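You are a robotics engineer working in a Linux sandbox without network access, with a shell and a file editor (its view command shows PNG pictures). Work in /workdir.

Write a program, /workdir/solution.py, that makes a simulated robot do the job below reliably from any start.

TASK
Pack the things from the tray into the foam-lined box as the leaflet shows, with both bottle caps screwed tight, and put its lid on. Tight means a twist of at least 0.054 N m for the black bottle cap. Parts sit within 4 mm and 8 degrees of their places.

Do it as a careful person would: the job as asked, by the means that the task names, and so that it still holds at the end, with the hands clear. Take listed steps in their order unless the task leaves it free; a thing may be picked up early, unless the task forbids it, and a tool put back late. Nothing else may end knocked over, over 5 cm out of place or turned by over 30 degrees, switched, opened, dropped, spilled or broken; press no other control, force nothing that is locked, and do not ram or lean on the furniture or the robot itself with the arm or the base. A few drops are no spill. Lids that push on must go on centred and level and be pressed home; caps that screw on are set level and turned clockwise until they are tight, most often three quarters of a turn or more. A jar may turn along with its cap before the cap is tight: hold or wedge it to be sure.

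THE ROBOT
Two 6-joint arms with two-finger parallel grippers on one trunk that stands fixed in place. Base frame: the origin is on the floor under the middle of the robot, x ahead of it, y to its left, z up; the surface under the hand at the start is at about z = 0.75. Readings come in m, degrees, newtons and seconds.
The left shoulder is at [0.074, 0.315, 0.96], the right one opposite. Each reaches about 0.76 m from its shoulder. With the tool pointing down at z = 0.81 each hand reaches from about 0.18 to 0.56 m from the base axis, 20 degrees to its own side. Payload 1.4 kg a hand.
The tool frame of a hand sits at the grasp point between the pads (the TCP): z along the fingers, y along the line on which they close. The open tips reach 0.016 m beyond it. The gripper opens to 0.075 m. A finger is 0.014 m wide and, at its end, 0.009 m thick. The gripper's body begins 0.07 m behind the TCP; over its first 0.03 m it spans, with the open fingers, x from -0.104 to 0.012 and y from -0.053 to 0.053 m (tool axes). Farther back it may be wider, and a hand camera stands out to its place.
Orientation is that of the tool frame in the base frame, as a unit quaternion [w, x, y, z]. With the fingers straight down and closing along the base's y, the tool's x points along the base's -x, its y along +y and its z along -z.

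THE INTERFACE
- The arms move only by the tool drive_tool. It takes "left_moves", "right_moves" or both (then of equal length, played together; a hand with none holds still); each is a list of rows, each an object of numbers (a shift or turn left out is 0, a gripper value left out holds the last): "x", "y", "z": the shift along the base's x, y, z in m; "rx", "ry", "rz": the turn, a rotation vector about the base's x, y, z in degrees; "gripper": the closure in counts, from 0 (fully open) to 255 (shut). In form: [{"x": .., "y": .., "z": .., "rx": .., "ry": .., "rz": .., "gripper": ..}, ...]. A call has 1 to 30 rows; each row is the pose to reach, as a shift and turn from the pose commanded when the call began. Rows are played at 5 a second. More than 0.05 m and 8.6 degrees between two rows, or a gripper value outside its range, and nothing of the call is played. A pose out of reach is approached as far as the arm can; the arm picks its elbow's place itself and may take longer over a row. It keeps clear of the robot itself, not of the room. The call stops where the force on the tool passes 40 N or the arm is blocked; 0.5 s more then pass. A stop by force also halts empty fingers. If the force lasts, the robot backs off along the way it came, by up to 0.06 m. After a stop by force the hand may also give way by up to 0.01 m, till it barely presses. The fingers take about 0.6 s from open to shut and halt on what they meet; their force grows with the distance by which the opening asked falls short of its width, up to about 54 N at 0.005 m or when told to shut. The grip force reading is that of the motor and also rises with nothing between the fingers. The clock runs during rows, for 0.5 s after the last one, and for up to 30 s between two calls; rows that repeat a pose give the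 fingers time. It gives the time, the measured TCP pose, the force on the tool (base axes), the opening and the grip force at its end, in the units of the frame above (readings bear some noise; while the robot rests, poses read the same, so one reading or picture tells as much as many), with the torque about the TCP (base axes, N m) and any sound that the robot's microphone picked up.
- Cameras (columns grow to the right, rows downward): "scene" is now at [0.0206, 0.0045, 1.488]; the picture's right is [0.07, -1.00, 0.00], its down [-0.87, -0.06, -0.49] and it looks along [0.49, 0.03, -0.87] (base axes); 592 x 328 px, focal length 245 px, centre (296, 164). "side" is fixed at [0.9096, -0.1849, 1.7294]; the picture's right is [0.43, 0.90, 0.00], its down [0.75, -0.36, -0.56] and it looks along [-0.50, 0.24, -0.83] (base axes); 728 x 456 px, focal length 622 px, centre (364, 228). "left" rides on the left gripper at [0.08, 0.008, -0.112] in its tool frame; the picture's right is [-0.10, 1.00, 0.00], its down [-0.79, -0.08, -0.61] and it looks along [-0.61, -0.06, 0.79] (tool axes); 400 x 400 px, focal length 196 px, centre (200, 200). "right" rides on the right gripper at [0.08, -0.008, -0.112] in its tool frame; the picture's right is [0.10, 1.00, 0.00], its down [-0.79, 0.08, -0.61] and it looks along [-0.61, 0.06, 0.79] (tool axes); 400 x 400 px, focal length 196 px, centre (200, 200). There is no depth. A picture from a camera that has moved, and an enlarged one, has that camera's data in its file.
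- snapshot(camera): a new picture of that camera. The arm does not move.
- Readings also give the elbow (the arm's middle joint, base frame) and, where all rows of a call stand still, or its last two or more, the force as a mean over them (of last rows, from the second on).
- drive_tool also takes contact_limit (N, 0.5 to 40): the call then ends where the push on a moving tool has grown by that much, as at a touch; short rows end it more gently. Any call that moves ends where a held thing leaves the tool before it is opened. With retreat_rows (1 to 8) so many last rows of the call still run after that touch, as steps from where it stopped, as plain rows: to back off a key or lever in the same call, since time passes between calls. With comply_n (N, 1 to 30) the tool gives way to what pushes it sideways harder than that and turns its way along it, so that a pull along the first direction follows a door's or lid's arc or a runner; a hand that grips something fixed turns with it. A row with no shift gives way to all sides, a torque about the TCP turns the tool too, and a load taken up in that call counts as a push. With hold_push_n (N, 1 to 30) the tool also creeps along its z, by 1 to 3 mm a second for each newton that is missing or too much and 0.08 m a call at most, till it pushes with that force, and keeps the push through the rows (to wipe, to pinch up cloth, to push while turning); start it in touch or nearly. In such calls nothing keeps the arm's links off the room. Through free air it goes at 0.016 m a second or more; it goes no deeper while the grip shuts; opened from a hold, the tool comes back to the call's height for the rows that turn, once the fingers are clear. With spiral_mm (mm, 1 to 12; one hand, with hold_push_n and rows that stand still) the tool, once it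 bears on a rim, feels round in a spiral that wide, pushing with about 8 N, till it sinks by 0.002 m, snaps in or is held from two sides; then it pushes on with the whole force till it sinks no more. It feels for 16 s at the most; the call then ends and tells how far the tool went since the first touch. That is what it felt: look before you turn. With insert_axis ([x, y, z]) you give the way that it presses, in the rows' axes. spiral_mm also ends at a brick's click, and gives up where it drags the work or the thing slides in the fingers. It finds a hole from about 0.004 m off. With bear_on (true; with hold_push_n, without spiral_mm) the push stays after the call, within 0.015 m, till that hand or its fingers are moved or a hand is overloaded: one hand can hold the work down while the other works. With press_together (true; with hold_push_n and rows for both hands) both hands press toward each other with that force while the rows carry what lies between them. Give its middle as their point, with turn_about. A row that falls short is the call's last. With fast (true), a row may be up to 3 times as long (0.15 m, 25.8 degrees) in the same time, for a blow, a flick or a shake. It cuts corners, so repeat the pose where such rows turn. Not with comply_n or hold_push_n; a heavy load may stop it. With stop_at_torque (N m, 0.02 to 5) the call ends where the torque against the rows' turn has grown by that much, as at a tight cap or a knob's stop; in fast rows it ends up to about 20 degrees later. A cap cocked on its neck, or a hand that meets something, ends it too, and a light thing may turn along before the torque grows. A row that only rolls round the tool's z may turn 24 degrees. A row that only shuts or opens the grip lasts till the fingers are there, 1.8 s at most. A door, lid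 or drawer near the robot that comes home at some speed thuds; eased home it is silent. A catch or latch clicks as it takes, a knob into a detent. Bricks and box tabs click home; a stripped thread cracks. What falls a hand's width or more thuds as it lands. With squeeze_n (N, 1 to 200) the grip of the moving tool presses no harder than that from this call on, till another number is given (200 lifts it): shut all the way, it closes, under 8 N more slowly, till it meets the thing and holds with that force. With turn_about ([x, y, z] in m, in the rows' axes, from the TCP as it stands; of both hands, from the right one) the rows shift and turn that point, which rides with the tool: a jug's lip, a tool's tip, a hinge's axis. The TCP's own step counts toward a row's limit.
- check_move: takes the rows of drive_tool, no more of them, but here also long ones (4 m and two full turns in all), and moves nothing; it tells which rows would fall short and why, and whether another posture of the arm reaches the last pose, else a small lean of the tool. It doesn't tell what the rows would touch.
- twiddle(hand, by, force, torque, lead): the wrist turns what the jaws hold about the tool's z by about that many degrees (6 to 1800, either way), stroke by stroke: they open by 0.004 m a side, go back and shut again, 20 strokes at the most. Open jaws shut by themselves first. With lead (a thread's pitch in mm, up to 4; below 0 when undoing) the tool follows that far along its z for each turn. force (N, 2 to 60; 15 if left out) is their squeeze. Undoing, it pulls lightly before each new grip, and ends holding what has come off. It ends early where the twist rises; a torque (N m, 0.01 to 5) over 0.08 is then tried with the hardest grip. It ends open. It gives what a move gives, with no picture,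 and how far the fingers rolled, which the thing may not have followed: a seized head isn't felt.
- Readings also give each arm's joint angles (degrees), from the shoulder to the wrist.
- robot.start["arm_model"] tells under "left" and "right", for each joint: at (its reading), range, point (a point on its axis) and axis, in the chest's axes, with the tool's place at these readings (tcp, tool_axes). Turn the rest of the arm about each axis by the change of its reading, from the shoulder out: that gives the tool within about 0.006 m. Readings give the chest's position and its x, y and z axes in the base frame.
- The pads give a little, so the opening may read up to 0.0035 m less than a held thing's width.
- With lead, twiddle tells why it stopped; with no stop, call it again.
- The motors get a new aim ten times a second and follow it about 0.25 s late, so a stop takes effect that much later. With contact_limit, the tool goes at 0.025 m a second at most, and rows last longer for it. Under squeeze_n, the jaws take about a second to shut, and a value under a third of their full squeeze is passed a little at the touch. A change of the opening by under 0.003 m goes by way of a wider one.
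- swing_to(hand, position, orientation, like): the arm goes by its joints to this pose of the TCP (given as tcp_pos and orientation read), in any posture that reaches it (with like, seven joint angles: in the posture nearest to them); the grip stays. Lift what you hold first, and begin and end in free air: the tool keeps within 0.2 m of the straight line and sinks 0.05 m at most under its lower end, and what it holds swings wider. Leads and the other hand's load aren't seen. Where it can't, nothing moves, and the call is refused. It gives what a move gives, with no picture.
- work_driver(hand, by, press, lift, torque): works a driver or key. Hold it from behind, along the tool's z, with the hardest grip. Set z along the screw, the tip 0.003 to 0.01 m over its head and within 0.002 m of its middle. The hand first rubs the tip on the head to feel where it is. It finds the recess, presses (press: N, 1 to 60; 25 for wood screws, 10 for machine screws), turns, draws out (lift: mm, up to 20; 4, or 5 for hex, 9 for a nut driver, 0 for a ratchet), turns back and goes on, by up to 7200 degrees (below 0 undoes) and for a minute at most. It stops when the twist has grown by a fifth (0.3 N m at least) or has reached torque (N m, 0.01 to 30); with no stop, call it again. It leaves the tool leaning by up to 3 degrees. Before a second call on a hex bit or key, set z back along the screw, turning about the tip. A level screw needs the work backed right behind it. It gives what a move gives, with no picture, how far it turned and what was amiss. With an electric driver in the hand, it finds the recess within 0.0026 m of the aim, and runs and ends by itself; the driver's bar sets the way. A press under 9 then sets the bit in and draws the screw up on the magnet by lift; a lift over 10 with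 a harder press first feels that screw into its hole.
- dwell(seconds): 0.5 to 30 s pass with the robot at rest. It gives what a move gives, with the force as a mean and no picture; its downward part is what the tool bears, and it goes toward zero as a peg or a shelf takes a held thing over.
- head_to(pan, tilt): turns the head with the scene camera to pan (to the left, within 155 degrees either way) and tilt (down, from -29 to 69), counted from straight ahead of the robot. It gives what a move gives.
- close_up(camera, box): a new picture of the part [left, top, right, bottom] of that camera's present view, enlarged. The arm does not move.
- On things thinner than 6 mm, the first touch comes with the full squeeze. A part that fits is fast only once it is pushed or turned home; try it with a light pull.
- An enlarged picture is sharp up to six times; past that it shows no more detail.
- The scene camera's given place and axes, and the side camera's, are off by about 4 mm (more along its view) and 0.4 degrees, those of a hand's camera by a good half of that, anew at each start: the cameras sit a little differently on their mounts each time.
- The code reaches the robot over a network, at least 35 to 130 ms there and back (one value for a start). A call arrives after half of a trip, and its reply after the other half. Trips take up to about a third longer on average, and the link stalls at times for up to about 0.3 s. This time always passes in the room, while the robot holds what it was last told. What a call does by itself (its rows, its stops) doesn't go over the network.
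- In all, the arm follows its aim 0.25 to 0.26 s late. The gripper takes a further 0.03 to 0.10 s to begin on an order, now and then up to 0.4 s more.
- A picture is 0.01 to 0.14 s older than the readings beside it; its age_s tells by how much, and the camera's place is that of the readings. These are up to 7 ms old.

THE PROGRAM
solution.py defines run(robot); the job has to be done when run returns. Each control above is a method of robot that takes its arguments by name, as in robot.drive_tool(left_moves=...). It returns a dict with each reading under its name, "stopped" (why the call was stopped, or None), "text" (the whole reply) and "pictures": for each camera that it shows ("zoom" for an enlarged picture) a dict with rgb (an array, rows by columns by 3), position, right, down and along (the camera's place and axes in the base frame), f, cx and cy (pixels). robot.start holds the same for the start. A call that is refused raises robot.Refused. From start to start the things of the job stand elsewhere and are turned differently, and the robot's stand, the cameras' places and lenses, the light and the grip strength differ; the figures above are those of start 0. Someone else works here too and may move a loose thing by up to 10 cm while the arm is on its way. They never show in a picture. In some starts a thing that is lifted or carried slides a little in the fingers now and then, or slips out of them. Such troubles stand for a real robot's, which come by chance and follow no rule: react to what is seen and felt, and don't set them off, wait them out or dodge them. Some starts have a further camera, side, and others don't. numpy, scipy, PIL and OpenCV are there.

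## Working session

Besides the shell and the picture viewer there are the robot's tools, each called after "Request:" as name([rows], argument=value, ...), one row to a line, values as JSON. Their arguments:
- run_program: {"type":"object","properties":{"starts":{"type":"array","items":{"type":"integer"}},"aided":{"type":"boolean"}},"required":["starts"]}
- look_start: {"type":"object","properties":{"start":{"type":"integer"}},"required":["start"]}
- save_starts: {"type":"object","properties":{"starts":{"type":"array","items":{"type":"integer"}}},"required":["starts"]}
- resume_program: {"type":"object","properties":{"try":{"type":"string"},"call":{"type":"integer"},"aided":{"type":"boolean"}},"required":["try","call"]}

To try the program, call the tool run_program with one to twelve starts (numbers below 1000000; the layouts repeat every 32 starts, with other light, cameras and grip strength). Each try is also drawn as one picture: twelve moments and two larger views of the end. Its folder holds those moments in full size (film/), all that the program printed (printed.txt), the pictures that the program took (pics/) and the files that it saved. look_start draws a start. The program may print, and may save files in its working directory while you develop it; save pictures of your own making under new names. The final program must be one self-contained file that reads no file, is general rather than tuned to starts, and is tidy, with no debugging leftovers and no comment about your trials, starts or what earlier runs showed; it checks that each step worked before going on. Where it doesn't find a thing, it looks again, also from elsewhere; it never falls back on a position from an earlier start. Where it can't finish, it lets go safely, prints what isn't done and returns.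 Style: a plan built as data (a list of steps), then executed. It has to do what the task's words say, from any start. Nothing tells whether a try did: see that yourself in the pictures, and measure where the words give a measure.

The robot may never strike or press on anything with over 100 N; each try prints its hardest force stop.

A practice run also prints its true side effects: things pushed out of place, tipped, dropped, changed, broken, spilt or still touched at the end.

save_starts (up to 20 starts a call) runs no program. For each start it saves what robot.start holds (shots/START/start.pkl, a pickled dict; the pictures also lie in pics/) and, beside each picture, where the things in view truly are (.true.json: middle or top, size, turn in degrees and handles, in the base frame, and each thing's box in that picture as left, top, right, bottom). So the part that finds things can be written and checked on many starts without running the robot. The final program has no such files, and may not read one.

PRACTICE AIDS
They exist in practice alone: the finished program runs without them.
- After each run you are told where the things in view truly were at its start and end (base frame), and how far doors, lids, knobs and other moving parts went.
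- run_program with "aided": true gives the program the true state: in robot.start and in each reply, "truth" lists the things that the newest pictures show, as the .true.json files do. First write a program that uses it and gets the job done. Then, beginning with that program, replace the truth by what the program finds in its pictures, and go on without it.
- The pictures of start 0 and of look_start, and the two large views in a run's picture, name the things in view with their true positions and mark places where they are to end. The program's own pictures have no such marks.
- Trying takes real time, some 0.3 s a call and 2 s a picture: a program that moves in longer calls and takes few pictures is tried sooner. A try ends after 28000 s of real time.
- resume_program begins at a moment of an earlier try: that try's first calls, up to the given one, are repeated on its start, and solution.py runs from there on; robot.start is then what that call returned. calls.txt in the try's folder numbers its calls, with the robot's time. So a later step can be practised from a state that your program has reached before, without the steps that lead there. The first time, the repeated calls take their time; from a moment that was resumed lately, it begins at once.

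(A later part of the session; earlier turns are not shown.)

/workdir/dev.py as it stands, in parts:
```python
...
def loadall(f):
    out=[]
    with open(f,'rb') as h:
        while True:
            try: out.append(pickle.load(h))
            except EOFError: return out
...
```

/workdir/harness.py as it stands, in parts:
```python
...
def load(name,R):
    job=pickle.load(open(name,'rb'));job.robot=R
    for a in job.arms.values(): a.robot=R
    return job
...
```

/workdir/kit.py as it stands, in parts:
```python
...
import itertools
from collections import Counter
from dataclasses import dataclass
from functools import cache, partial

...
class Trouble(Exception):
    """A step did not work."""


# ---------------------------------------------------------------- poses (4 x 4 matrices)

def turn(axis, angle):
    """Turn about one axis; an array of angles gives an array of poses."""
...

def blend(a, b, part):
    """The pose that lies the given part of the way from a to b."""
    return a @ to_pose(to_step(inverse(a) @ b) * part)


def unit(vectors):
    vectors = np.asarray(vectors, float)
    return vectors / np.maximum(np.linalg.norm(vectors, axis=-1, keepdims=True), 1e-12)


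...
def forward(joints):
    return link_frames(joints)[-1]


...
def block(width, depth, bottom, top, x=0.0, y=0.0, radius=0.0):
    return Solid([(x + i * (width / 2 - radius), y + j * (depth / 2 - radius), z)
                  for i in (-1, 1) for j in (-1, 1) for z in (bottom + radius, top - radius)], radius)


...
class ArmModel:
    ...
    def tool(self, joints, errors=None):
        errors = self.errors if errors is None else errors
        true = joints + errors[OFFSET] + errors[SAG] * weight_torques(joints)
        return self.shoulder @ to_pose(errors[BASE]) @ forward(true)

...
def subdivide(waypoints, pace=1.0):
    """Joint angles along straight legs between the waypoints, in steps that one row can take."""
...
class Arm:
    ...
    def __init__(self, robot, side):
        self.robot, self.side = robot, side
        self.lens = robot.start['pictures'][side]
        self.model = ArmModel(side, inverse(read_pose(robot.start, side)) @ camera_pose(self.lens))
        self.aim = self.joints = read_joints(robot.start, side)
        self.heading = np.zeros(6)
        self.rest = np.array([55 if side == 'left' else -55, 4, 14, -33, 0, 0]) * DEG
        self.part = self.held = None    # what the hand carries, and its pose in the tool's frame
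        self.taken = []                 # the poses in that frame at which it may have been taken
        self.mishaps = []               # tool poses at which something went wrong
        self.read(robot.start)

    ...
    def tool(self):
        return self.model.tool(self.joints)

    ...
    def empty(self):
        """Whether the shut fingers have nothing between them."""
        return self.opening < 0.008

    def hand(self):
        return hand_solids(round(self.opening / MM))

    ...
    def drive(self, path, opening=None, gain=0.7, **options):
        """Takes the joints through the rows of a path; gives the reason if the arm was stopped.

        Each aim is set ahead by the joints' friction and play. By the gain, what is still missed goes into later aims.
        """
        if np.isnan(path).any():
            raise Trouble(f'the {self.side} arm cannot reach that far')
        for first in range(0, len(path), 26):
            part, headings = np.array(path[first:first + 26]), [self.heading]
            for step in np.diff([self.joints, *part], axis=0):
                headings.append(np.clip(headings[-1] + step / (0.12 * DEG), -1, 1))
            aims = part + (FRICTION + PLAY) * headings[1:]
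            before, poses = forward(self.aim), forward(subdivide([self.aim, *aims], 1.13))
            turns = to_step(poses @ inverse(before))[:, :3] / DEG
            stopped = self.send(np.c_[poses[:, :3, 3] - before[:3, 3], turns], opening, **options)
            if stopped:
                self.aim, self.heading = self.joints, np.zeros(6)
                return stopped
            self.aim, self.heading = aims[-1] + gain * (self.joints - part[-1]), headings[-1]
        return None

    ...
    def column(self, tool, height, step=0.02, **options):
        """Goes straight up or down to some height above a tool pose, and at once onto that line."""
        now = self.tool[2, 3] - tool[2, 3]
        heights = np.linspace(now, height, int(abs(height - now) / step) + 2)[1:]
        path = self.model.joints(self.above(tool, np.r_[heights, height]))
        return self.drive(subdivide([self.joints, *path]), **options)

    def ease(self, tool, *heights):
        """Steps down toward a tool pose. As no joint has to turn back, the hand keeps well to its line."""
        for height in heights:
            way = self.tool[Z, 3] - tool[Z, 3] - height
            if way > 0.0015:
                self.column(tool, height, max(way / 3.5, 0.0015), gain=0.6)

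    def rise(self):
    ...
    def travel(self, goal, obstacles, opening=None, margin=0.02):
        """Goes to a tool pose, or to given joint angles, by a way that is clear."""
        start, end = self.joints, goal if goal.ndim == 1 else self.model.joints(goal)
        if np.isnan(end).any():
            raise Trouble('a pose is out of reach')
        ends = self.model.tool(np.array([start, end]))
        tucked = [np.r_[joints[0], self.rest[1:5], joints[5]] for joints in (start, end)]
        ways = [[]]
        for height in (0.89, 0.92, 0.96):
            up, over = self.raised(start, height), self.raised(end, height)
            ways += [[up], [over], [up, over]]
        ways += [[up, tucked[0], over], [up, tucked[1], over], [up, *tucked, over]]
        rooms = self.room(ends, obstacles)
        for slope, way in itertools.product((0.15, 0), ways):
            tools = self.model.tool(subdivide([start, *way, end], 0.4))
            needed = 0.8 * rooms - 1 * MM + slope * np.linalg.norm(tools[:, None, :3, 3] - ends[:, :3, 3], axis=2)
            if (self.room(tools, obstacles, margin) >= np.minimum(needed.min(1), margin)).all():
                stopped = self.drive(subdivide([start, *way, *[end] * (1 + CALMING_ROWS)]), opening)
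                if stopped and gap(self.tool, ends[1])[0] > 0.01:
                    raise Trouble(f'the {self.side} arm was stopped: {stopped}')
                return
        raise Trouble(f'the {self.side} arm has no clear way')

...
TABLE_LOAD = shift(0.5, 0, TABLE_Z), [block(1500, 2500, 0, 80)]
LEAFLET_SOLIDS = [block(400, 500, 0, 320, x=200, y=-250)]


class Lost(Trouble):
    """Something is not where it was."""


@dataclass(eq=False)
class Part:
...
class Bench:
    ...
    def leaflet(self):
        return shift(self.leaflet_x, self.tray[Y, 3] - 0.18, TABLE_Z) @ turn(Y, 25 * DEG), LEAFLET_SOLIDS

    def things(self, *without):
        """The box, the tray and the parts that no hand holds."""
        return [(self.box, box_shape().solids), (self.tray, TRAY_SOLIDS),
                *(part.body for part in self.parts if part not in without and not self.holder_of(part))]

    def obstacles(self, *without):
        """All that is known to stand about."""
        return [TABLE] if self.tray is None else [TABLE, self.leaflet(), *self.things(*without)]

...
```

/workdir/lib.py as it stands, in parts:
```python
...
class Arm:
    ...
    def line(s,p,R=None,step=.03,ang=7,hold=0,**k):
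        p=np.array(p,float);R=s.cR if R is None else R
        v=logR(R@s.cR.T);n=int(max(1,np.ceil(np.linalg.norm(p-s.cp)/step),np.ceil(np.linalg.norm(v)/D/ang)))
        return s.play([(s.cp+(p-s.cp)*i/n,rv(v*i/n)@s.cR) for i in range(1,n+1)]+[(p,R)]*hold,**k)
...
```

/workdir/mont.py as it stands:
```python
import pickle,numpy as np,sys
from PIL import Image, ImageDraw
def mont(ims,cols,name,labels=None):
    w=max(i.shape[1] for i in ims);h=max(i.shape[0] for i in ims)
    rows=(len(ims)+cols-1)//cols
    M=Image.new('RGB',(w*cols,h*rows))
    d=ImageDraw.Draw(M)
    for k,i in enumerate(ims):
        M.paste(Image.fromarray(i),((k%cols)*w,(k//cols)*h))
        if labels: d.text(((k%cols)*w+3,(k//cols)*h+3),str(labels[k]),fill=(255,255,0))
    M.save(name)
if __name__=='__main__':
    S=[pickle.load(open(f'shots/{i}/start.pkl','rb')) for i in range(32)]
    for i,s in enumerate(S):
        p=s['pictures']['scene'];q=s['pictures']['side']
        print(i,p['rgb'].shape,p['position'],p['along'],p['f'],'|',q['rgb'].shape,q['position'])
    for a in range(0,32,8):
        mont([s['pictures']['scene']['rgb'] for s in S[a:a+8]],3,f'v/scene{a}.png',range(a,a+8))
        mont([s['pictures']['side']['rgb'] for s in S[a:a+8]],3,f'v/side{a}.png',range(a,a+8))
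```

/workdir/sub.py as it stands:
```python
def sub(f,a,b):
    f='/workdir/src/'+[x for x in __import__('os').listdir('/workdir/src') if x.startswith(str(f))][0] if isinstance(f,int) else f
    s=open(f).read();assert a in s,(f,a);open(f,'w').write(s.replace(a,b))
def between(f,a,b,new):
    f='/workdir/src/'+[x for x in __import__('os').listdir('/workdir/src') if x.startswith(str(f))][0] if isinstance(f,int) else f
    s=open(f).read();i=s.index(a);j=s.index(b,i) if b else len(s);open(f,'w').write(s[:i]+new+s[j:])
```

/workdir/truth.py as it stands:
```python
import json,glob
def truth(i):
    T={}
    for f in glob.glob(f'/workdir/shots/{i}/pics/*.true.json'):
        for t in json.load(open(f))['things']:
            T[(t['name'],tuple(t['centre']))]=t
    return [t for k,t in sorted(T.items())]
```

```bash
cd /workdir; cat src/60_plan.py src/62_find.py src/99_dev.py; cat sub.py build.py t13.py t17.py rep.py
```

```text
# ---------------------------------------------------------------- grasps and ways from place to place

LIFT = 0.09         # how far a hand goes straight up from a grasp, and comes straight down
FINGER_GAP = 0.004  # between each open finger and the part
LEAST_ROOM = 0.002  # between the hand and anything else
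CARRY_COST = 2.0
HOLDS = {  # the width, depth and height of what the fingers may close on, in mm, if not the whole part
    'teal bottle': (24, 24, 52), 'brown bottle': (24, 24, 52), 'charger': (27, 27, 40), 'heater': (50, 27, 53),
    'adaptor': (60, 30, 46), 'red reel': (38, 18, 54), 'white reel': (38, 18, 54), 'green tube': (99, 18, 54),
    'white tube': (99, 18, 54), 'lid': (44, 14, 18)}
LOW_STYLES = {'cap': [(0, 0, 1.5, 0), (0, 0, -1.5, 0.5)], 'lid': [(0, 0, 5, 0), (0, 0, 2, 0.3)]}


@dataclass
class Grasps:
    tools: np.ndarray   # poses of the tool in the part's frame
    widths: np.ndarray
    costs: np.ndarray


@cache
def grasps_for(kind):
    """Ways to hold a part: across each of its axes, from all round, deep or shallow, in the middle or near a corner."""
    shape = SHAPES[kind]
    size = np.array(HOLDS[kind]) * MM if kind in HOLDS else shape.size
    middle, half, rows = np.array([0, 0, size[Z] / 2]), np.minimum(size, shape.size) / 2, []
    if kind == 'lid':
        middle[Z] = shape.size[Z] - half[Z]
    for axis, sign, angle in itertools.product((X, Y, Z), (-1, 1), np.arange(-165, 181, 15) * DEG):
        if size[axis] > 0.067 or (axis == Z and kind in HOLDS):
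            continue
        across = sign * np.eye(3)[axis]
        along = to_pose(np.r_[across * angle, 0, 0, 0])[:3, :3] @ ([0, 0, -1] if axis != Z else [0, -1, 0])
        tool = np.eye(4)
        tool[:3, :3] = np.c_[np.cross(across, along), across, along]
        side = -np.sign(along.round(3))
        main = side * (abs(along) > abs(along).max() - 1e-3) * ([1, 1, 1] if abs(along[Z]) < 0.1 else [0, 0, 1])
        top = side * [0, 0, 1] if abs(along[Z]) > 0.1 else main
        styles = [(top, 16, 10, 0), (top, 16, 6, 0.05), (top, 14, 3, 0.2), (side, 14, 7, 0.3), (side, 8, 3, 1.0)]
        for toward, inset, depth, cost in LOW_STYLES.get(kind, styles):
            point = middle + toward * np.maximum(half - inset * MM, 0)
            pose = shift(*(point + along * (depth - 16) * MM)) @ tool
            rows.append((pose, size[axis], cost + (0 if axis == Y else 0.25) + (point[X] / 0.022) ** 2))
    if kind == 'cap':
        rows = [(turn(Z, yaw) @ pose, width, cost) for pose, width, cost in rows for yaw in np.arange(0, 180, 15) * DEG
                if abs(pose[Y, Y]) > 0.9 and pose[Z, Z] < -0.4]
    tools, widths, costs = map(np.array, zip(*rows))
    _, first = np.unique(tools.reshape(-1, 16).round(4), axis=0, return_index=True)
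    hand, body = (hand_solids(24), shape.solids[:1]) if kind == 'lid' else (hand_solids(40)[8:], shape.solids)
    first = first[clearance(hand, tools[first], [(np.eye(4), body)]) > 3 * MM]
    return Grasps(tools[first], widths[first], costs[first])


@cache
def askew_grasps(kind):
    """Grasps for an upright part that is too far off for a square one: the fingers meet its faces at an angle."""
    square, shape = grasps_for(kind), SHAPES[kind]
    keep = (square.tools[:, 2, 2] < -0.4) & (abs(square.tools[:, 2, 1]) < 0.1) & (square.widths < 0.04)
    bases, rows = square.tools[keep], []
    size = np.minimum(np.array(HOLDS.get(kind, (999,) * 3)) * MM, shape.size)
    grid = np.meshgrid(*(np.linspace(-side / 2, side / 2, int(side / 0.004) + 2) for side in size))
    body = np.stack(grid, -1).reshape(-1, 3) + [0, 0, size[Z] / 2]
    for twist, tilt in itertools.product((-30, -15, 0, 15, 30), (-40, -30, -20, -10, 0, 10, 20, 30, 40)):
        angle = np.hypot(twist, tilt)
        if not 0 < angle < 43:
            continue
        level = shift(*bases[:, :3, 3].T) @ turn(Z, np.arctan2(-bases[:, 0, 1], bases[:, 1, 1]))
        tools = level @ turn(Z, twist * DEG) @ turn(X, tilt * DEG) @ inverse(level) @ bases
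        tools = tools @ shift(z=square.widths[keep] / 2 * np.tan(abs(tilt) * DEG))
        x, y, z = np.moveaxis(apply(inverse(tools), body), -1, 0)
        between = (x < 0.009) & (x > np.where(z > 0.005, -0.008, -0.05)) & (z < 0.017)
        low, high = np.where(between, y, 1).min(1), np.where(between, y, -1).max(1)
        good = (0.01 < high - low) & (high - low < WIDEST - 0.012)
        rows.append((tools[good] @ shift(y=(low + high)[good] / 2), np.ceil((high - low)[good] / 0.004 + 0.5) * 0.004,
                     square.costs[keep][good] + (angle / 25) ** 2))
    return Grasps(*map(np.concatenate, zip(*rows)))


def open_hand(width):
    return hand_solids(round(min(width + 2 * FINGER_GAP, WIDEST) / MM), round(FINGER_GAP / MM) + 1)


def reach_costs(arm, tools):
    """What it costs to work at these tool poses, by their slant and reach alone; infinite where it can't be done."""
    slant = np.arccos(np.clip(-tools[..., 2, 2], -1, 1))
    camera_up = tools[..., 2, 0] > 0
    costs = np.full(slant.shape, np.inf)
    upright = (abs(tools[..., 2, 1]) < 0.72) & (slant < np.where(camera_up, 46, 76) * DEG)
    leeway = np.minimum(arm.model.leeway(tools[upright]), arm.model.leeway(shift(z=0.03) @ tools[upright]))
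    strain = 3 * np.maximum(1 - leeway / (10 * DEG), 0) ** 2 + (slant[upright] / (50 * DEG)) ** 2 * (1 + camera_up[upright])
    costs[upright] = np.where(leeway > 1.5 * DEG, 0.5 * strain, np.inf)
    return costs


def station_costs(arm, pose, grasps, obstacles, least=LEAST_ROOM):
    """What it costs to take a part from a pose, or leave it there, with each grasp."""
    tools = pose @ grasps.tools
    costs = reach_costs(arm, tools)
    for width in np.unique(grasps.widths):
        index = np.flatnonzero(np.isfinite(costs) & (grasps.widths == width))
        room = np.full(len(index), 0.009)
        for height in (0, 0.012, 0.028, 0.05, LIFT):
            left = room > least
            if left.any():
                raised = arm.above(tools[index[left]], height)
                room[left] = np.minimum(room[left], clearance(open_hand(width), raised, obstacles, 0.009))
                room[left] *= arm.model.leeway(raised) > 1 * DEG
        costs[index] += np.where(room > least, 2.5 * (1 - room / 0.009) ** 2, np.inf)
    for tool in arm.mishaps:
        costs += 3 * np.exp(-((tools - tool)[:, :3] ** 2).sum(1) @ [8, 8, 8, 2000])
    return costs


@dataclass
class Leg:
    """One carry: an arm takes a part by a grasp and leaves it at its place or, if not final, at a resting place."""
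    arm: Arm
    grasp: np.ndarray
    width: float
    end: np.ndarray
    final: bool
    cost: float


def first_leg(arms, grasps, take, leave, ends, rests, obstacles, direct):
    """The first carry of the cheapest chain of carries that ends at one of the ends.

    Take and leave (for each end) are the costs for each arm and grasp. The resting places come as poses and costs,
    and are checked for room only once a chain uses them.
    """
    carry = CARRY_COST + np.tile(grasps.costs, len(arms))
    if not np.isfinite(take).any() or not np.isfinite(leave).any():
        return None
    stops, checked = np.full((1, len(carry)), np.inf), set()
    if not direct or (take + carry + leave.min(0)).min() > 2.1 * CARRY_COST:
        poses, prices = rests()
        stops = np.concatenate([reach_costs(arm, poses[:, None] @ grasps.tools) for arm in arms], 1)
        stops = np.vstack([stops + prices[:, None] / 2, np.full(len(carry), np.inf)]).astype(np.float32)
    for _ in range(250):
        levels = [carry + leave.min(0)]  # what is still to pay with a part in hand and so many stops ahead
        totals = [take + levels[0] + (0 if direct else np.inf)]
        while len(levels) < 4 and np.min(totals) > 1.1 * CARRY_COST * (len(levels) + 1):
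            levels.append(carry + (stops + (stops + levels[-1]).min(1)[:, None]).min(0))
            totals.append(take + levels[-1])
        count, first = np.unravel_index(np.argmin(totals), np.shape(totals))
        if not np.isfinite(totals[count][first]):
            return None
        chain, held = [], first
        for level in levels[:count][::-1]:
            chain.append(int((stops[:, held] + (stops + level).min(1)).argmin()))
            held = (stops[chain[-1]] + level).argmin()
        if checked.issuperset(chain):
            arm, index = divmod(first, len(grasps.tools))
            end = poses[chain[0]] if chain else ends[leave[:, first].argmin()]
            return Leg(arms[arm], grasps.tools[index], grasps.widths[index], end, not chain, totals[count][first])
        for k in set(chain) - checked:
            stops[k] = np.concatenate([station_costs(arm, poses[k], grasps, obstacles) for arm in arms]) + prices[k] / 2
            checked.add(k)
    return None


def postures(shape):
    """The ways in which a part can rest on a flat surface, upright first."""
    result = []
    for tip in (np.eye(4), turn(X, np.pi / 2), turn(Y, np.pi / 2)):
        corners = np.vstack([apply(tip, solid.corners) - [0, 0, solid.radius] for solid in shape.solids])
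        result.append(shift(*-apply(tip, shape.middle)[0, :2], -corners[:, 2].min()) @ tip)
    return result


def resting_places(shape, surface, half, obstacles, upright):
    """Free poses on a level surface of the given half sizes, and what each costs for being near other things."""
    xs, ys = (axis.ravel() for axis in np.meshgrid(*(np.linspace(0.012 - side, side - 0.012, 21) for side in half)))
    places = surface @ shift(xs, ys)
    free = clearance([drum(2, 9, 60)], places, obstacles, 0.07)
    kept = []
    for i in np.argsort(-free.round(3) - 0.1 * np.hypot(xs, ys), kind='stable'):
        if free[i] > 0.02 and all(np.hypot(xs[i] - xs[k], ys[i] - ys[k]) > 0.03 for k in kept):
            kept.append(i)
    poses = np.concatenate([(places[kept][:, None] @ turn(Z, np.arange(0, 360 if k else 180, 15) * DEG) @ posture)
                            .reshape(-1, 4, 4) for k, posture in enumerate(postures(shape)[:1 if upright else 3])])
    room = clearance([block(*shape.size[:2] / MM, 0, shape.size[Z] / MM)], poses, obstacles, 0.04)
    good = (abs(apply(inverse(surface) @ poses, shape.corners)[..., :2]) < half).all((1, 2)) & (room > 0.012)
    return poses[good], 1.5 * (1 - room[good] / 0.04) ** 2


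def squared(held, kind, part):
    """How a part sits in the tool's frame once the fingers have centred it and turned it some of the way square."""
    pads, axis = np.array([0, 0, 0.01]), abs(held[Y, :3]).argmax()
    across = unit(held[:3, :2] @ held[Y, :2]) if kind == 'cap' and axis != Z else held[:3, axis] * np.sign(held[Y, axis])
    offset = across * (across @ (apply(held, SHAPES[kind].middle)[0] - pads))
    twist = unit(np.cross(across, [0, 1, 0])) * np.arccos(min(across[Y], 1))
    return shift(*pads) @ to_pose(np.r_[twist * part, 0, 0, 0]) @ shift(*-pads - offset) @ held


# ---------------------------------------------------------------- finding parts

PAINTS = {  # brightness, red over green and yellow over blue, as logarithms against the tray's grey; spread of brightness
    'teal': (-0.45, -0.65, -0.3, 0.4), 'brown': (-0.8, 0.33, 0.3, 0.3), 'blue': (-0.25, -0.33, -0.72, 0.45),
    'pink': (0, 0.34, 0.14, 0.45), 'orange': (-0.25, 0.47, 0.95, 0.4), 'red': (-0.5, 0.78, 0.45, 0.35),
    'green': (-0.25, -0.22, 0.3, 0.35), 'yellow': (0, 0.12, 0.88, 0.45), 'purple': (-0.1, 0.21, -0.25, 0.45),
    'beige': (-0.05, 0.17, 0.38, 0.45), 'black': (-1, 0, 0, 0.3), 'white': (0.5, 0, 0.04, 0.2),
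    'tray': (0, 0, 0, 0.2), 'table': (-0.27, 0.21, 0.73, 0.25)}
COLOURS = {
    'battery': ['blue'], 'teal bottle': ['teal'], 'red reel': ['red'], 'cotton buds': ['purple'], 'soap': ['pink'],
    'charger': ['orange'], 'green tube': ['green'], 'plasters': ['yellow'], 'thread': ['beige'], 'brown bottle': ['brown'],
    'adaptor': ['black'], 'heater': ['white'], 'white reel': ['patterned'], 'white tube': ['patterned'],
    'cap': ['black']}
OPPONENTS = np.array([[1, 1, 1], [3, -3, 0], [1.5, 1.5, -3]]) / 3
SEARCH_CELL = 4 * MM
SLICES = np.array([10, 30, 45, 62]) * MM   # heights over the ground at which colours are sought


def tones(view):
    return cv2.transform(np.log(cv2.GaussianBlur(view.rgb.astype(np.float32), (0, 0), 0.8) + 8), OPPONENTS)


def tone_of(views, points, paint):
    """How grey shows in the views, judged by a surface of a known paint."""
    points = points.reshape(-1, 3)
    seen = np.concatenate([sample(tones(view), view.project(points)[None])[0][view.sees(points)] for view in views])
    return np.median(seen, 0) - PAINTS[paint][:3]


def paint_maps(view, grey):
    """For each paint, how likely each pixel is to show it."""
    image, maps = tones(view) - np.float32(grey), {}
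    for name, (*tone, scatter) in PAINTS.items():
        sigma = np.r_[scatter, 0.04 + 0.17 * np.abs(tone[1:]) + 0.04 * np.hypot(*tone[1:])]
        strain = cv2.transform(np.square((image - np.float32(tone)) / np.float32(sigma)), np.ones((1, 3)))
        maps[name] = (1 + strain / 8) ** -6
    total = sum(maps.values()) + 0.01
    maps = {name: likelihood / total for name, likelihood in maps.items()}
    detail = cv2.GaussianBlur(abs(image[..., 0] - cv2.GaussianBlur(image[..., 0], (0, 0), 1.5)), (0, 0), 3)
    maps['patterned'] = (maps['black'] + maps['tray'] + maps['white']) * detail ** 2 / (detail ** 2 + 0.025 ** 2)
    return maps


class Search:
    """Seeks parts in a set of views, over a grid of points on which they may rest."""

    def __init__(self, views, grey, ground):
        self.views, self.ground = views, ground
        self.edges = [edge_maps(view.contrast, 1.2) for view in views]
        self.paints = [paint_maps(view, grey) for view in views]
        self.slices = [ground.reshape(-1, 3) + [0, 0, height] for height in SLICES]
        self.open = [[view.sees(points) / self.distance(view, points) ** 2 for view in views] for points in self.slices]
        self.known, self.room = [], np.ones(ground.shape[:2])
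        solid = cv2.GaussianBlur(np.maximum(self.votes(['table'], 0), ground[..., Z] > TABLE_Z + 1 * MM), (0, 0), 2)
        self.solid = np.minimum(maximum_filter(solid, 17) / 0.4, 1)

    @staticmethod
    def distance(view, points):
        return np.linalg.norm(points - view.pose[:3, 3], axis=-1)

    def exclude(self, pose, solids):
        """Takes a known thing, and what it hides, out of the search."""
        self.known.append((pose, solids))
        for points, weights in zip(self.slices, self.open):
            local = apply(inverse(pose), points)
            for view, weight in zip(self.views, weights):
                weight[hidden(local, apply(inverse(pose), view.pose[:3, 3])[0], solids, 2 * MM)] = 0
        for solid in solids:
            outside = abs(apply(inverse(pose), self.ground + [0, 0, SLICES[0]]) - solid.middle) - solid.half
            self.room = np.minimum(self.room, np.linalg.norm(np.maximum(outside, 0), axis=2))

    def colour(self, paints, i, points):
        pixels = self.views[i].project(points)
        return sum(sample(self.paints[i][paint], pixels) for paint in paints)

    def votes(self, paints, layer):
        """For each ground point, how far the views agree on these paints in one of the slices."""
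        points, weights = self.slices[layer].reshape(self.ground.shape), np.reshape(self.open[layer], (-1, *self.room.shape))
        return sum(weight * self.colour(paints, i, points) for i, weight in enumerate(weights)) / (weights.sum(0) + 15)

    def spots(self, kind, height):
        """The ground points over which the kind's colours stand out up to some height, best first."""
        blur = np.linalg.norm(SHAPES[kind].size[:2]) / SEARCH_CELL / 6
        votes = np.mean([self.votes(COLOURS[kind], layer) for layer in np.flatnonzero(SLICES < height)], 0)
        votes = cv2.GaussianBlur(votes, (0, 0), blur) - cv2.GaussianBlur(votes, (0, 0), 5 + 2 * blur)
        return [self.ground[j, i] for j, i in peaks(votes * self.solid * np.minimum(self.room / 0.022, 1), 10, 7)]

    def scan(self, kind, spot, posture, turns):
        """The likeliest poses of a part near a spot, in one posture."""
        shape = SHAPES[kind]
        reach = 3 + int(np.linalg.norm(shape.size) / 0.022)
        steps = np.arange(-reach, reach + 1) * 3 * MM
        offsets = np.array([(x, y, 0) for x in steps for y in steps])[:, None]
        yaws = np.linspace(0, turns * np.pi, 1 + int(turns * (6 + np.linalg.norm(shape.size) / 0.009)), endpoint=False)
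        poses, scores = shift(*spot) @ turn(Z, yaws) @ posture, np.zeros((len(yaws), len(offsets)))
        for i in self.nearest(spot, 5):
            view = self.views[i]
            for pose, score in zip(poses, scores):
                edges = visible_edges(shape, pose, view)
                points, along, worth = (column[::1 + len(edges[0]) // 50] for column in edges)
                if len(points) > 5:
                    layers = direction_bins(edge_geometry(points, along, pose, view)[1])
                    x, y = view.project(apply(pose, points) + offsets).round().astype(int).clip(0, len(view.rgb) - 1).T
                    score += worth @ self.edges[i][layers[:, None], y, x] / (worth.sum() + 5)
                    inner = apply(pose, 0.7 * points[::3] + 0.3 * shape.middle)
                    score += 0.15 * self.colour(COLOURS[kind], i, inner + offsets).mean(1)
        return [shift(steps[a], steps[b]) @ poses[k] for k, a, b in peaks(scores.reshape(-1, len(steps), len(steps)), 2, 3)]

    def nearest(self, spot, count):
        """The views that show the most around a spot."""
        points = spot + np.array([(x, y, z) for x in (-0.01, 0.01) for y in (-0.01, 0.01) for z in (0.015, 0.045)])
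        worth = np.array([view.sees(points, self.known).sum() / self.distance(view, spot) for view in self.views])
        return [i for i in np.argsort(-worth)[:count] if worth[i] > 0]

    def judge(self, kind, pose, tilt):
        """Fits a part near a pose and gives a mark for its edges and colours."""
        shape, chosen = SHAPES[kind], self.nearest(pose[:3, 3], 7)
        sigma = lever(inverse(pose) @ shift(*pose[:3, 3])) @ spread((tilt, tilt, 6), (4, 4, 0.7 + tilt / 3))
        found = refine(shape, pose, [self.views[i] for i in chosen], sigma, 3 * MM, self.known)
        inner, colours = apply(found.pose, 0.7 * shape.points[::5] + 0.3 * shape.middle), [np.zeros(5)]
        colours += [self.colour(COLOURS[kind], i, inner[None])[0][self.views[i].sees(inner, self.known)] for i in chosen]
        overlap = -clearance(shape.solids, found.pose, self.known, 0.001)[0]
        return (found.support * found.count / (found.count + 15) + 0.3 * np.concatenate(colours).mean()
                - (overlap > 0.004)), found.pose

    def best(self, kind, lying, phantoms):
        """The mark and the pose of the likeliest part of a kind, other than the phantoms."""
        shape, found = SHAPES[kind], []
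        turns = 0 if kind == 'cap' and not lying else 1 + lying

        def around(spot, stances):
            for stance in stances:
                for guess in self.scan(kind, spot, stance, turns):
                    mark, pose = self.judge(kind, guess, 3 if lying else 0.1)
                    false = any(other.kind == kind and gap(other.pose, pose)[0] < 0.008 for other in phantoms)
                    found.append((mark - false, pose, spot[Z], stance))
            return max(found, key=lambda one: one[0])

        for count, spot in enumerate(self.spots(kind, 0.02 if lying else shape.size[Z])):
            mark, pose, level, stance = around(spot, postures(shape)[1:] if lying else [np.eye(4)])
            if mark > 0.8 - 0.01 * count:
                break
        return around(np.r_[apply(pose, shape.middle)[0, :2], level], [stance])[:2]


def LOG(*words):
    pass


def SHOW(*words):
    pass


def D(a, b):
    step = to_step(inverse(a) @ b)
    return '[%.1f %.1f %.1f | %.1f %.1f %.1f]' % (*step[3:] / MM, *step[:3] / DEG)


def TEXT(text):
    return [line for line in text.split('\n') if not line.startswith(('left_', 'right_', 'chest', 't:', 'right joints', 'left joints'))]


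def WHERE(trouble):
    import traceback
    return '<'.join(f'{f.name}:{f.lineno}' for f in traceback.extract_tb(trouble.__traceback__)[::-1][:5])
def sub(f,a,b):
    f='/workdir/src/'+[x for x in __import__('os').listdir('/workdir/src') if x.startswith(str(f))][0] if isinstance(f,int) else f
    s=open(f).read();assert a in s,(f,a);open(f,'w').write(s.replace(a,b))
def between(f,a,b,new):
    f='/workdir/src/'+[x for x in __import__('os').listdir('/workdir/src') if x.startswith(str(f))][0] if isinstance(f,int) else f
    s=open(f).read();i=s.index(a);j=s.index(b,i) if b else len(s);open(f,'w').write(s[:i]+new+s[j:])
import glob
open('/workdir/kit.py','w').write(''.join(open(f).read() for f in sorted(glob.glob('/workdir/src/*.py'))).rstrip()+'\n')
from t17 import *
for i in map(int,sys.argv[1:]):
    job=mkjob(i);t0=time.process_time();o=[];n=0
    if len(job.parts)!=16: o.append('only %d'%len(job.parts))
    for title,m,places in PLAN:
        if m is Job.close: places=('lid',)
        elif m is not Job.pack: continue
        txt=''
        for _ in range(12):
            w=[p for p in places if not job.packed(p) and job.loose(PLACES[p].kind)]
            if not w: break
            try: part,err,leg=job.choose(w)
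            except Trouble as e:
                txt+=' !!'+str(w);
                for p in w:
                    q=job.loose(PLACES[p].kind)[0];q.place=p;q.pose=job.seats(p)[0][0]
                break
            t=part.pose@leg.grasp;n+=1
            txt+=' '+(part.kind[:2]+part.kind.split()[-1][:2] if ' ' in part.kind else part.kind[:4])+':'+leg.arm.side[0].upper()+'%d'%np.round(np.arccos(np.clip(-t[2,2],-1,1))/DEG)+('*' if err[0] is None else '')
            if leg.end is None:
                arm=leg.arm;arm.part=part;arm.held=squared(inverse(leg.grasp),part.kind,1);arm.opening=leg.width;job.source=part.pose
                l2=job.plan(part,*err);txt+='~'
                if l2 is None: l2=job.way_back(arm);txt+='?'
                arm.part=None;leg=l2
            part.pose=leg.end
            if leg.final:
                part.place=err[0];txt+='.' if leg.end[2,2]>.9999 else '/'
                part.pose=job.box@standing(*(inverse(job.box)@leg.end)[:2,3],PLACES[err[0]].floor,yaw_of(inverse(job.box)@leg.end))
        o.append(txt)
    print(i,'%.0fs'%(time.process_time()-t0),n,''.join(o),flush=True)
from dev import *
from harness import truthparts
def mkjob(i):
    s=pickle.load(open(f'shots/{i}/start.pkl','rb'));job=Job(Fake(s));job.park=lambda *a:None;T=truth(i);b=[t for t in T if 'box' in t['name']][0]
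    f=f'shots/{i}/furn.pkl';job.box=standing(*b['centre'][:2],.75,b['yaw']*DEG)
    if not os.path.exists(f):
        V=[View(s['pictures'][c]) for c in ('scene','side')];best=lambda *a:on_table(max((job.spot(a[0],[v],*a[1:]) for v in V),key=lambda f:f.support*f.count/(f.count+50)).pose)
        pickle.dump((best(TRAY,job.box[:3,3]+[0.05,0.33,0],(0.15,0.13),np.arange(-15,16,1.5)*DEG),best(LID,job.box[:3,3]-[0,.33,0],(.08,.08),np.arange(-110,-70,2.5)*DEG)),open(f,'wb'))
    job.tray,lid=pickle.load(open(f,'rb'))
    job.lid=Part('lid',lid);job.lid_place=lid;job.leaflet_x=apply(job.box,BOX.corners)[:,X].max()
    job.parts=[job.lid]+truthparts(T);return job
"""rep.py RUN: short account of each start"""
import sys,glob,re
for d in sorted(glob.glob(f'/workdir/runs/{sys.argv[1]}*')):
    L=open(d+'/log.txt').read().split('\n');print('#####',d.split('/')[-1],L[-2][:60],'picks',sum(' grip ' in l for l in L),'tries',sum('  in [' in l for l in L),'seats',sum(' seated ' in l for l in L))
    for l in L:
        if any(w in l for w in ('TROUBLE','CRASH','screwed','pressed','gone','confirm','True'*(' follow' in l)or'@@',*sys.argv[2:])): print(l[:230])
```

```bash
cd /workdir; cat dev.py | head -80; ls runs | tail -15; python - <<'E'
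import pickle,glob,collections
c=collections.Counter()
for d in sorted(glob.glob('runs/031*')):
    f=open(d+'/rec.pkl','rb')
    while True:
        try: n,name,k,r=pickle.load(f)
        except EOFError: break
        t=r.get('text','')
        if 'out of reach' in t or r.get('stopped'):
            import re
            L=[re.sub(r'[-\d.]+','#',l)[:330] for l in t.split('\n') if not l.startswith(('left_','right_','chest','t:','right joints','left joints'))]
            c[' / '.join(L)]+=1
for k,v in c.most_common(): print(v,k)
E
```

```text
import os;os.environ["OPENBLAS_NUM_THREADS"]="1"
import sys,pickle,time,json
sys.path.insert(0,'/workdir')
from kit import *
from mont import mont
from truth import truth
np.set_printoptions(precision=3,suppress=True,linewidth=200)
def draw(view,things,scale=2,blockers=(),img=None,col=(255,255,0)):
    im=cv2.resize(view.rgb,None,fx=scale,fy=scale,interpolation=cv2.INTER_CUBIC) if img is None else img
    for sh,po in things:
        p,a,rim=visible_edges(sh,po,view,blockers)
        for u,r in zip(view.project(apply(po,p)) if len(p) else [],rim):
            x,y=(u+.5)*scale
            im[int(y),int(x)]=col if r>.5 else (255,0,255)
    return im
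def desc(p): return np.r_[p[:3,3]*1000,yaw_of(p)/DEG,np.arccos(min(1,p[2,2]))/DEG].round(1)
def rectv(v,o,ex,ey,w,h,res,grid=None):
    i,j=np.meshgrid(np.arange(w)-w/2+.5,np.arange(h)-h/2+.5)
    P=np.array(o)+i[...,None]*res*np.array(ex)+j[...,None]*res*np.array(ey)
    uv=v.project(P).astype(np.float32);im=cv2.remap(v.rgb,uv[...,0],uv[...,1],cv2.INTER_CUBIC)
    if grid:
        g=grid/res
        for a in np.arange(-int(w/2/g),int(w/2/g)+1):
            for b in np.arange(-int(h/2/g),int(h/2/g)+1):
                x,y=int(w/2+a*g),int(h/2+b*g)
                im[max(y-1,0):y+1,max(x-1,0):x+1]=(255,0,0) if a==0 or b==0 else (0,255,255)
    return im
def tri(obs):
    A=0;b=0;R=[]
    for v,u in obs:
        d=v.pose[:3,:3]@unit(np.r_[(np.array(u)-v.centre)/v.focal,1]);P=np.eye(3)-np.outer(d,d);A=A+P;b=b+P@v.pose[:3,3];R.append((P,v.pose[:3,3]))
    x=np.linalg.solve(A,b);return x,[round(np.linalg.norm(P@(x-c))*1e3,1) for P,c in R]
def shapefit(make,x0,views,sig,blockers=(),widths=(4,3,2,1.5,1,1,.7,.7),rimonly=False):
    x=np.array(x0,float);sig=np.array(sig,float)
    for w in widths:
        sh,po=make(x);per=[make(x+1e-3*e) for e in np.eye(len(x))];J=[];r=[];W=[]
        for v in views:
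            eye=(inverse(po)@v.pose)[:3,3];P,idx,rim=sh.contour(eye);idx=idx[v.sees(apply(po,P[idx]),blockers)]
            if rimonly: idx=idx[rim[idx]]
            if len(idx): idx=idx[~hidden(P[idx],eye,sh.solids,-.3*MM)]
            if len(idx)<3: continue
            px,n,_=edge_geometry(P[idx],sh.along[idx],po,v)
            sc=v.focal/np.linalg.norm(eye)/1000;wp=max(.6,w*sc*.4)
            _,o,s=match_edges(P[idx],sh.along[idx],rim[idx],po,v,wp)[:3]
            cols=[]
            for s2,p2 in per:
                Q=s2.contour((inverse(p2)@v.pose)[:3,3])[0]
                j=np.argmin(((P[idx][:,None]-Q[None])**2).sum(2)+1e-6*(1-abs(sh.along[idx]@s2.along.T)),1)
                cols.append(np.clip(((v.project(apply(p2,Q[j]))-px)*n).sum(1)/1e-3/wp,-200,200))
            J.append(np.array(cols).T);r.append(o);W.append(s)
        J,r,W=map(np.concatenate,(J,r,W));d=0*x
        for _ in range(3):
            ww=W/(1+(r-J@d)**2)**2;H=J.T*ww@J+np.diag(sig**-2);d=np.linalg.solve(H,J.T*ww@r-(x-x0)/sig**2)
        x=x+d
    return x,np.sqrt(np.diag(inverse(H))),ww.mean()
def loadall(f):
    out=[]
    with open(f,'rb') as h:
        while True:
            try: out.append(pickle.load(h))
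            except EOFError: return out
import glob
from PIL import Image
def views(run,tags=None,side=None,ns=None):
    want=ns
    rec=loadall(f'/workdir/runs/{run}/rec.pkl');files=sorted((f for f in glob.glob(f'/workdir/runs/{run}/pics/*.png') if '/000_' not in f),key=lambda f:int(os.path.basename(f).split('_')[0]))
    ns=[n for n,name,k,r in rec[1:] for c in (r.get('pictures') or {})];F=dict(zip(ns[::-1],files[::-1]));out=[]
    for d in loadall(f'/workdir/runs/{run}/views.pkl'):
        if (tags is None or d['tag'] in tags) and side in (None,d['side']) and (want is None or d['n'] in want):
            v=View(dict(rgb=np.array(Image.open(F.get(d['n']) or F[d['n']-1]).convert('RGB')),f=d['f'],cx=d['c'][0]+.5,cy=d['c'][1]+.5),d['pose'],[(d['tool'],hand_solids(round(d['opening']/MM))[:10])])
            v.d=d;v.tag=d['tag'];v.n=d['n'];out.append(v)
    return out
KIND={'brown bath':'brown bottle','teal mouth':'teal bottle','blue trave':'battery','pink soap ':'soap','black trav':'adaptor','white mat ':'heater','orange cub':'charger','white cabl':'white reel','red cable ':'red reel','white show':'white tube','green hand':'green tube','yellow pla':'plasters','purple cot':'cotton buds','beige thre':'thread'}
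def truthposes(T):
    out=[]
    for t in T:
        k=KIND.get(t['name'][:10])
        if k is None: continue
        if t['tilt']>45: out.append((k,standing(*t['centre'][:2],t['foot_top_z'][0],t['yaw']*DEG)@postures(SHAPES[k])[1]))
        else: out.append((k,standing(*t['centre'][:2],t['foot_top_z'][0],t['yaw']*DEG)))
029_start106
030_start103
031_start107
031_start108
031_start109
031_start110
031_start111
031_start112
031_start113
031_start114
032_start113
033_start107
033_start108
033_start110
033_start113
16 stopped in row # (right hand): the torque grew by the amount asked; the commanded pose is now the measured one
12 stopped in row # (left hand): the torque grew by the amount asked; the commanded pose is now the measured one
8 left hand out of reach, approached as far as the arm can: row # (row #: the arm would meet the robot's body; short by # m and # degrees)
7 left hand out of reach, approached as far as the arm can: row # (row #: the arm would meet the robot's body; short by # m and # degrees) / head pan, tilt: [#, #]
4 left hand out of reach, approached as far as the arm can: row # (row #: the arm can't take that pose from this posture; short by # m and # degrees)
2 right hand out of reach, approached as far as the arm can: row # (row #: the arm would meet the robot's body; short by # m and # degrees)
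2 stops so far: #, the hardest at # N / stopped in row # (left hand): the force on the tool passed its limit at # N (the readings are from after the stop); the commanded pose is now the measured one
1 left hand out of reach, approached as far as the arm can: row # (row #: joint # at its end (# is at the shoulder); short by # m and # degrees)
1 heard: thud / stopped in row # (left hand): the held thing left the tool; the commanded pose is now the measured one
1 stopped in row # (right hand): the held thing left the tool; the commanded pose is now the measured one
```

```bash
cd /workdir; ls runs/031_start107 | head -30; python - <<'E'
import pickle,glob,collections,numpy as np
from dev import loadall
out=[]
for d in sorted(glob.glob('runs/031*')+glob.glob('runs/029*')):
    R=loadall(d+'/rec.pkl');last=R[0][3]
    for n,name,k,r in R[1:]:
        if name=='drive_tool':
            side='left' if 'left_moves' in k else 'right';m=k[side+'_moves'][-1]
            if -0.1<m['z']<-0.045 and np.hypot(m['x'],m['y'])<.02 and r[side+'_finger_force']>20 and r[side+'_opening']>.005:
                out.append((round(1e3*(r[side+'_tcp_pos'][2]-last[side+'_tcp_pos'][2]-m['z']),1),d[-3:],n,round(m['z']*1e3),round(r[side+'_opening']*1e3)))
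        if 'left_tcp_pos' in r: last=r
out.sort();print(len(out),np.percentile([o[0] for o in out],[1,10,50,90,97]));print(out[-25:])
E
```

```text
calls.txt
film
film.png
fits.pkl
job1.pkl
job10.pkl
job11.pkl
job12.pkl
job13.pkl
job2.pkl
job3.pkl
job4.pkl
job5.pkl
job6.pkl
job7.pkl
job8.pkl
job9.pkl
log.txt
pics
printed.txt
rec.pkl
solution.py
views.pkl
111 [-2.34 -0.1   2.6   7.   10.14]
[(5.4, '108', 632, -52, 16), (5.4, '114', 123, -51, 23), (5.6, '112', 473, -52, 26), (5.6, '112', 552, -45, 26), (5.8, '111', 148, -53, 23), (6.0, '109', 328, -50, 33), (6.0, '112', 446, -48, 22), (6.0, '114', 348, -57, 22), (6.1, '107', 641, -84, 29), (6.2, '107', 1007, -55, 18), (6.5, '109', 106, -51, 23), (6.5, '112', 417, -56, 23), (6.6, '107', 241, -87, 19), (7.0, '107', 911, -45, 13), (7.0, '113', 105, -46, 23), (7.2, '107', 1036, -46, 17), (7.4, '107', 1068, -88, 25), (7.5, '107', 135, -57, 23), (8.4, '107', 776, -84, 17), (8.5, '108', 368, -51, 22), (10.0, '111', 663, -56, 22), (10.2, '114', 490, -53, 17), (10.3, '111', 423, -55, 23), (26.0, '109', 518, -52, 22), (27.2, '109', 557, -83, 22)]
```

```bash
cd /workdir; cp -r src src_v3; python - <<'E'
from sub import *
# A: droop
sub(55,"""        self.heading = np.zeros(6)
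        self.rest""","""        self.heading = np.zeros(6)
        self.droop = np.zeros(6)        # what is added to the aim to bear the load
        self.rest""")
sub(55,"""            before, poses = forward(self.aim), forward(subdivide([self.aim, *aims], 1.13))
""","""            before, poses = forward(self.aim + self.droop), forward(subdivide([self.aim, *aims], 1.13) + self.droop)
""")
sub(55,"""                self.aim, self.heading = self.joints, np.zeros(6)
                return stopped
            self.aim, self.heading = aims[-1] + gain * (self.joints - part[-1]), headings[-1]
""","""                self.aim, self.heading, self.droop = self.joints, np.zeros(6), np.zeros(6)
                return stopped
            miss = gain * (self.joints - part[-1])
            self.aim, self.heading, self.droop = aims[-1] + miss, headings[-1], (self.droop - miss) * bool(self.part)
""")
sub(55,"return self.opening < 0.008","return self.opening < 0.0012")
sub(55,'''        """Steps down toward a tool pose. As no joint has to turn back, the hand keeps well to its line."""
        for height in heights:
            way = self.tool[Z, 3] - tool[Z, 3] - height
            if way > 0.0015:
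                self.column(tool, height, max(way / 3.5, 0.0015), gain=0.6)
''','''        """Steps down toward a tool pose; tells whether the way was free.

        As no joint has to turn back, the hand keeps well to its line.
        """
        for height in heights:
            way = self.tool[Z, 3] - tool[Z, 3] - height
            if way > 0.0015:
                self.column(tool, height, max(way / 3.5, 0.0015), gain=0.6)
            if self.tool[Z, 3] - tool[Z, 3] - height > 0.015:
                return False
        return True
''')
sub(55,"if stopped and gap(self.tool, ends[1])[0] > 0.01:","if stopped and gap(self.tool, ends[1])[0] > (0.03 if stopped == 'out of reach' else 0.01):")
sub(55,'''    def hand(self):
''','''    @contextmanager
    def trying(self, tool):
        """Remembers a tool pose if there is trouble at it, so that others are preferred from then on."""
        try:
            yield
        except Lost:
            raise
        except Trouble:
            self.mishaps.append(tool)
            raise

    def hand(self):
''')
sub(10,"from collections import Counter\n","from collections import Counter\nfrom contextlib import contextmanager\n")
sub(10,'''    """A step did not work."""
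''','''    """A step did not work."""


class Lost(Trouble):
    """Something is not where it was."""
''')
sub(70,'''class Lost(Trouble):
    """Something is not where it was."""


''','')
between(10,"def blend","def unit","")
# B: robot body
sub(70,"LEAFLET_SOLIDS =","ROBOT = np.eye(4), [block(326, 870, 0, 863), *(block(146, 120, 0, 1040, x=50, y=y) for y in (-300, 300))]\nLEAFLET_SOLIDS =")
sub(70,"return [TABLE] if self.tray is None else [TABLE, self.leaflet(), *self.things(*without)]","return [TABLE, ROBOT] + ([] if self.tray is None else [self.leaflet(), *self.things(*without)])")
E
grep -n "blend" src/*.py; sed -n 1,60p t50.py; cat t64.py | head -40; ls -t t*.py | head
```

```text
from t17 import *
def upto(job,name):
    for title,m,places in PLAN:
        if m is not Job.pack: continue
        for p in places:
            if p==name: return
            q=job.loose(PLACES[p].kind)[0];q.place=p;q.pose=job.seats(p)[0][0]
if __name__=='__main__':
  for a in sys.argv[1:]:
    i,name=a.split(':');job=mkjob(int(i))
    if name!='lid': upto(job,name)
    part=job.loose(PLACES[name].kind)[0];g=grasps_for(part.kind);O=job.obstacles(part)
    print(a,desc(job.box),desc(part.pose),len(g.tools),'lid',desc(job.lid.pose))
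    for arm in job.arms.values():
        tk=station_costs(arm,part.pose,g,O);print(' ',arm.side,'take',np.isfinite(tk).sum(),'reach',np.isfinite(reach_costs(arm,part.pose@g.tools)).sum(),'askew',np.isfinite(station_costs(arm,part.pose,askew_grasps(part.kind),O)).sum() if name!='lid' else 0,
          'leave',[int(np.isfinite(station_costs(arm,e,g,O)).sum()) for e in job.seats(name)[0]],'reach',[int(np.isfinite(reach_costs(arm,e@g.tools)).sum()) for e in job.seats(name)[0]])
    print('  rests',len(job.rests(part)[0]))
from dev import *
import glob,re,collections
B=[];free=[];why=collections.Counter()
for f in glob.glob('runs/033_start*/rays.pkl'):
    for side,a,b,t in pickle.load(open(f,'rb')):
        M=np.diag([1,1 if side=='left' else -1,1,1.])
        m=re.search(r"\(row (\d): (.*?); short by ([\d.]+) m and ([\d.]+)",t)
        why[(m.group(1),m.group(2)) if m else t[:40]]+=1
        if m and m.group(1)=='2' and 'body' in m.group(2): B.append((f[-12:-9],side,M@shift(float(m.group(3)))@b@M,float(m.group(4))))
        elif not m: free.append(M@b@M)
if __name__=='__main__':
    print(why)
t69.py
t68.py
t67.py
t66.py
t65.py
t64.py
t63.py
t62.py
t61.py
t60.py
```

```bash
cd /workdir; grep -n "hold\| grip \|TROUBLE\|battery" runs/031_start109/log.txt | sed -n 1,400p | awk -F'[][ ]' '$2>470 && $2<600' | cut -c1-220; echo; grep -n "hold\| grip \|TROUBLE\|tube\|opening" runs/031_start112/log.txt | awk -F'[][ ]' '$2>640 && $2<720' | cut -c1-220
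```

```text
201:[517 1001s 87c]  hold 0.53 0.57 118 [-0.0 1.3 -0.0 | 1.2 0.1 -0.3] [-6.5 2.3 -1.3 | 1.4 5.3 0.3]
203:[520 1004s 87c]  hold 0.4 0.55 98 [-0.2 0.6 0.0 | 0.5 0.0 0.3] [-6.7 1.2 0.0 | 0.9 6.5 -0.3]
208:[525 1012s 87c] TROUBLE pack the soap and the batteries Lost('the box is not where it was') fit_box:1459<corrected:1897<insert:1866<deliver:1769<pack:1740
214:[553 1076s 92c]  hold 0.51 0.56 101 [-0.1 -0.3 -0.0 | -0.2 0.1 0.7] [-4.2 0.8 1.7 | 0.3 3.2 0.4]
216:[553 1076s 92c] TROUBLE pack the soap and the batteries Lost('the box is not where it was') fit_box:1459<check_box:1463<deliver:1757<pack:1740<attempt:2128
220:[567 1096s 92c] TROUBLE let go Trouble('something is in the way of the battery') set_down:1948<put_back:2102<attempt:2128

374:[644 1056s 99c]  grip 0.0167 0.018000000000000002 [0.3 0.5 0.2 | -0.2 -0.0 0.1] [0.4 0.1 0.7]
375:[647 1058s 99c]  hold 0.74 0.75 161 [0.3 -0.1 0.4 | -0.3 -0.2 -0.6] [0.0 -0.1 0.8 | -0.3 -0.7 -0.5]
376:[647 1058s 99c]  opening 0.0167
377:[649 1064s 100c]  hold 0.76 0.73 130 [0.0 -0.5 0.1 | -0.5 0.2 0.3] [-6.0 0.3 1.7 | 0.4 2.2 0.4]
379:[652 1067s 100c]  hold 0.68 0.68 130 [0.0 0.4 0.3 | 0.2 -0.1 0.3] [-3.4 0.2 0.6 | -0.1 1.9 1.0]
387:[661 1079s 100c] == pack the tubes 1
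388:[661 1079s 101c] green tube green tube left final cost 3.6 slant 15 tilt 0 [-10.236   0.     58.557] [0. 1. 0.]
394:[670 1092s 101c]  grip 0.0116 0.018000000000000002 [2.3 0.6 1.9 | -0.4 0.4 0.5] [-1.6 -0.3 -0.2]
395:[673 1095s 101c] TROUBLE pack the tubes Lost('the green tube has slipped out of the fingers') check_hold:1830<pick:1823<pack:1739<attempt:2128
396:[673 1095s 101c] == pack the tubes 2
401:[716 1203s 112c] seek green tube True 0.51 [0.282 0.433 0.75 ] 1.0
402:[716 1203s 127c] seek green tube False 0.55 [0.261 0.436 0.761] -0.0
403:[716 1203s 141c] seek green tube False 0.55 [0.261 0.436 0.761] -0.0
```

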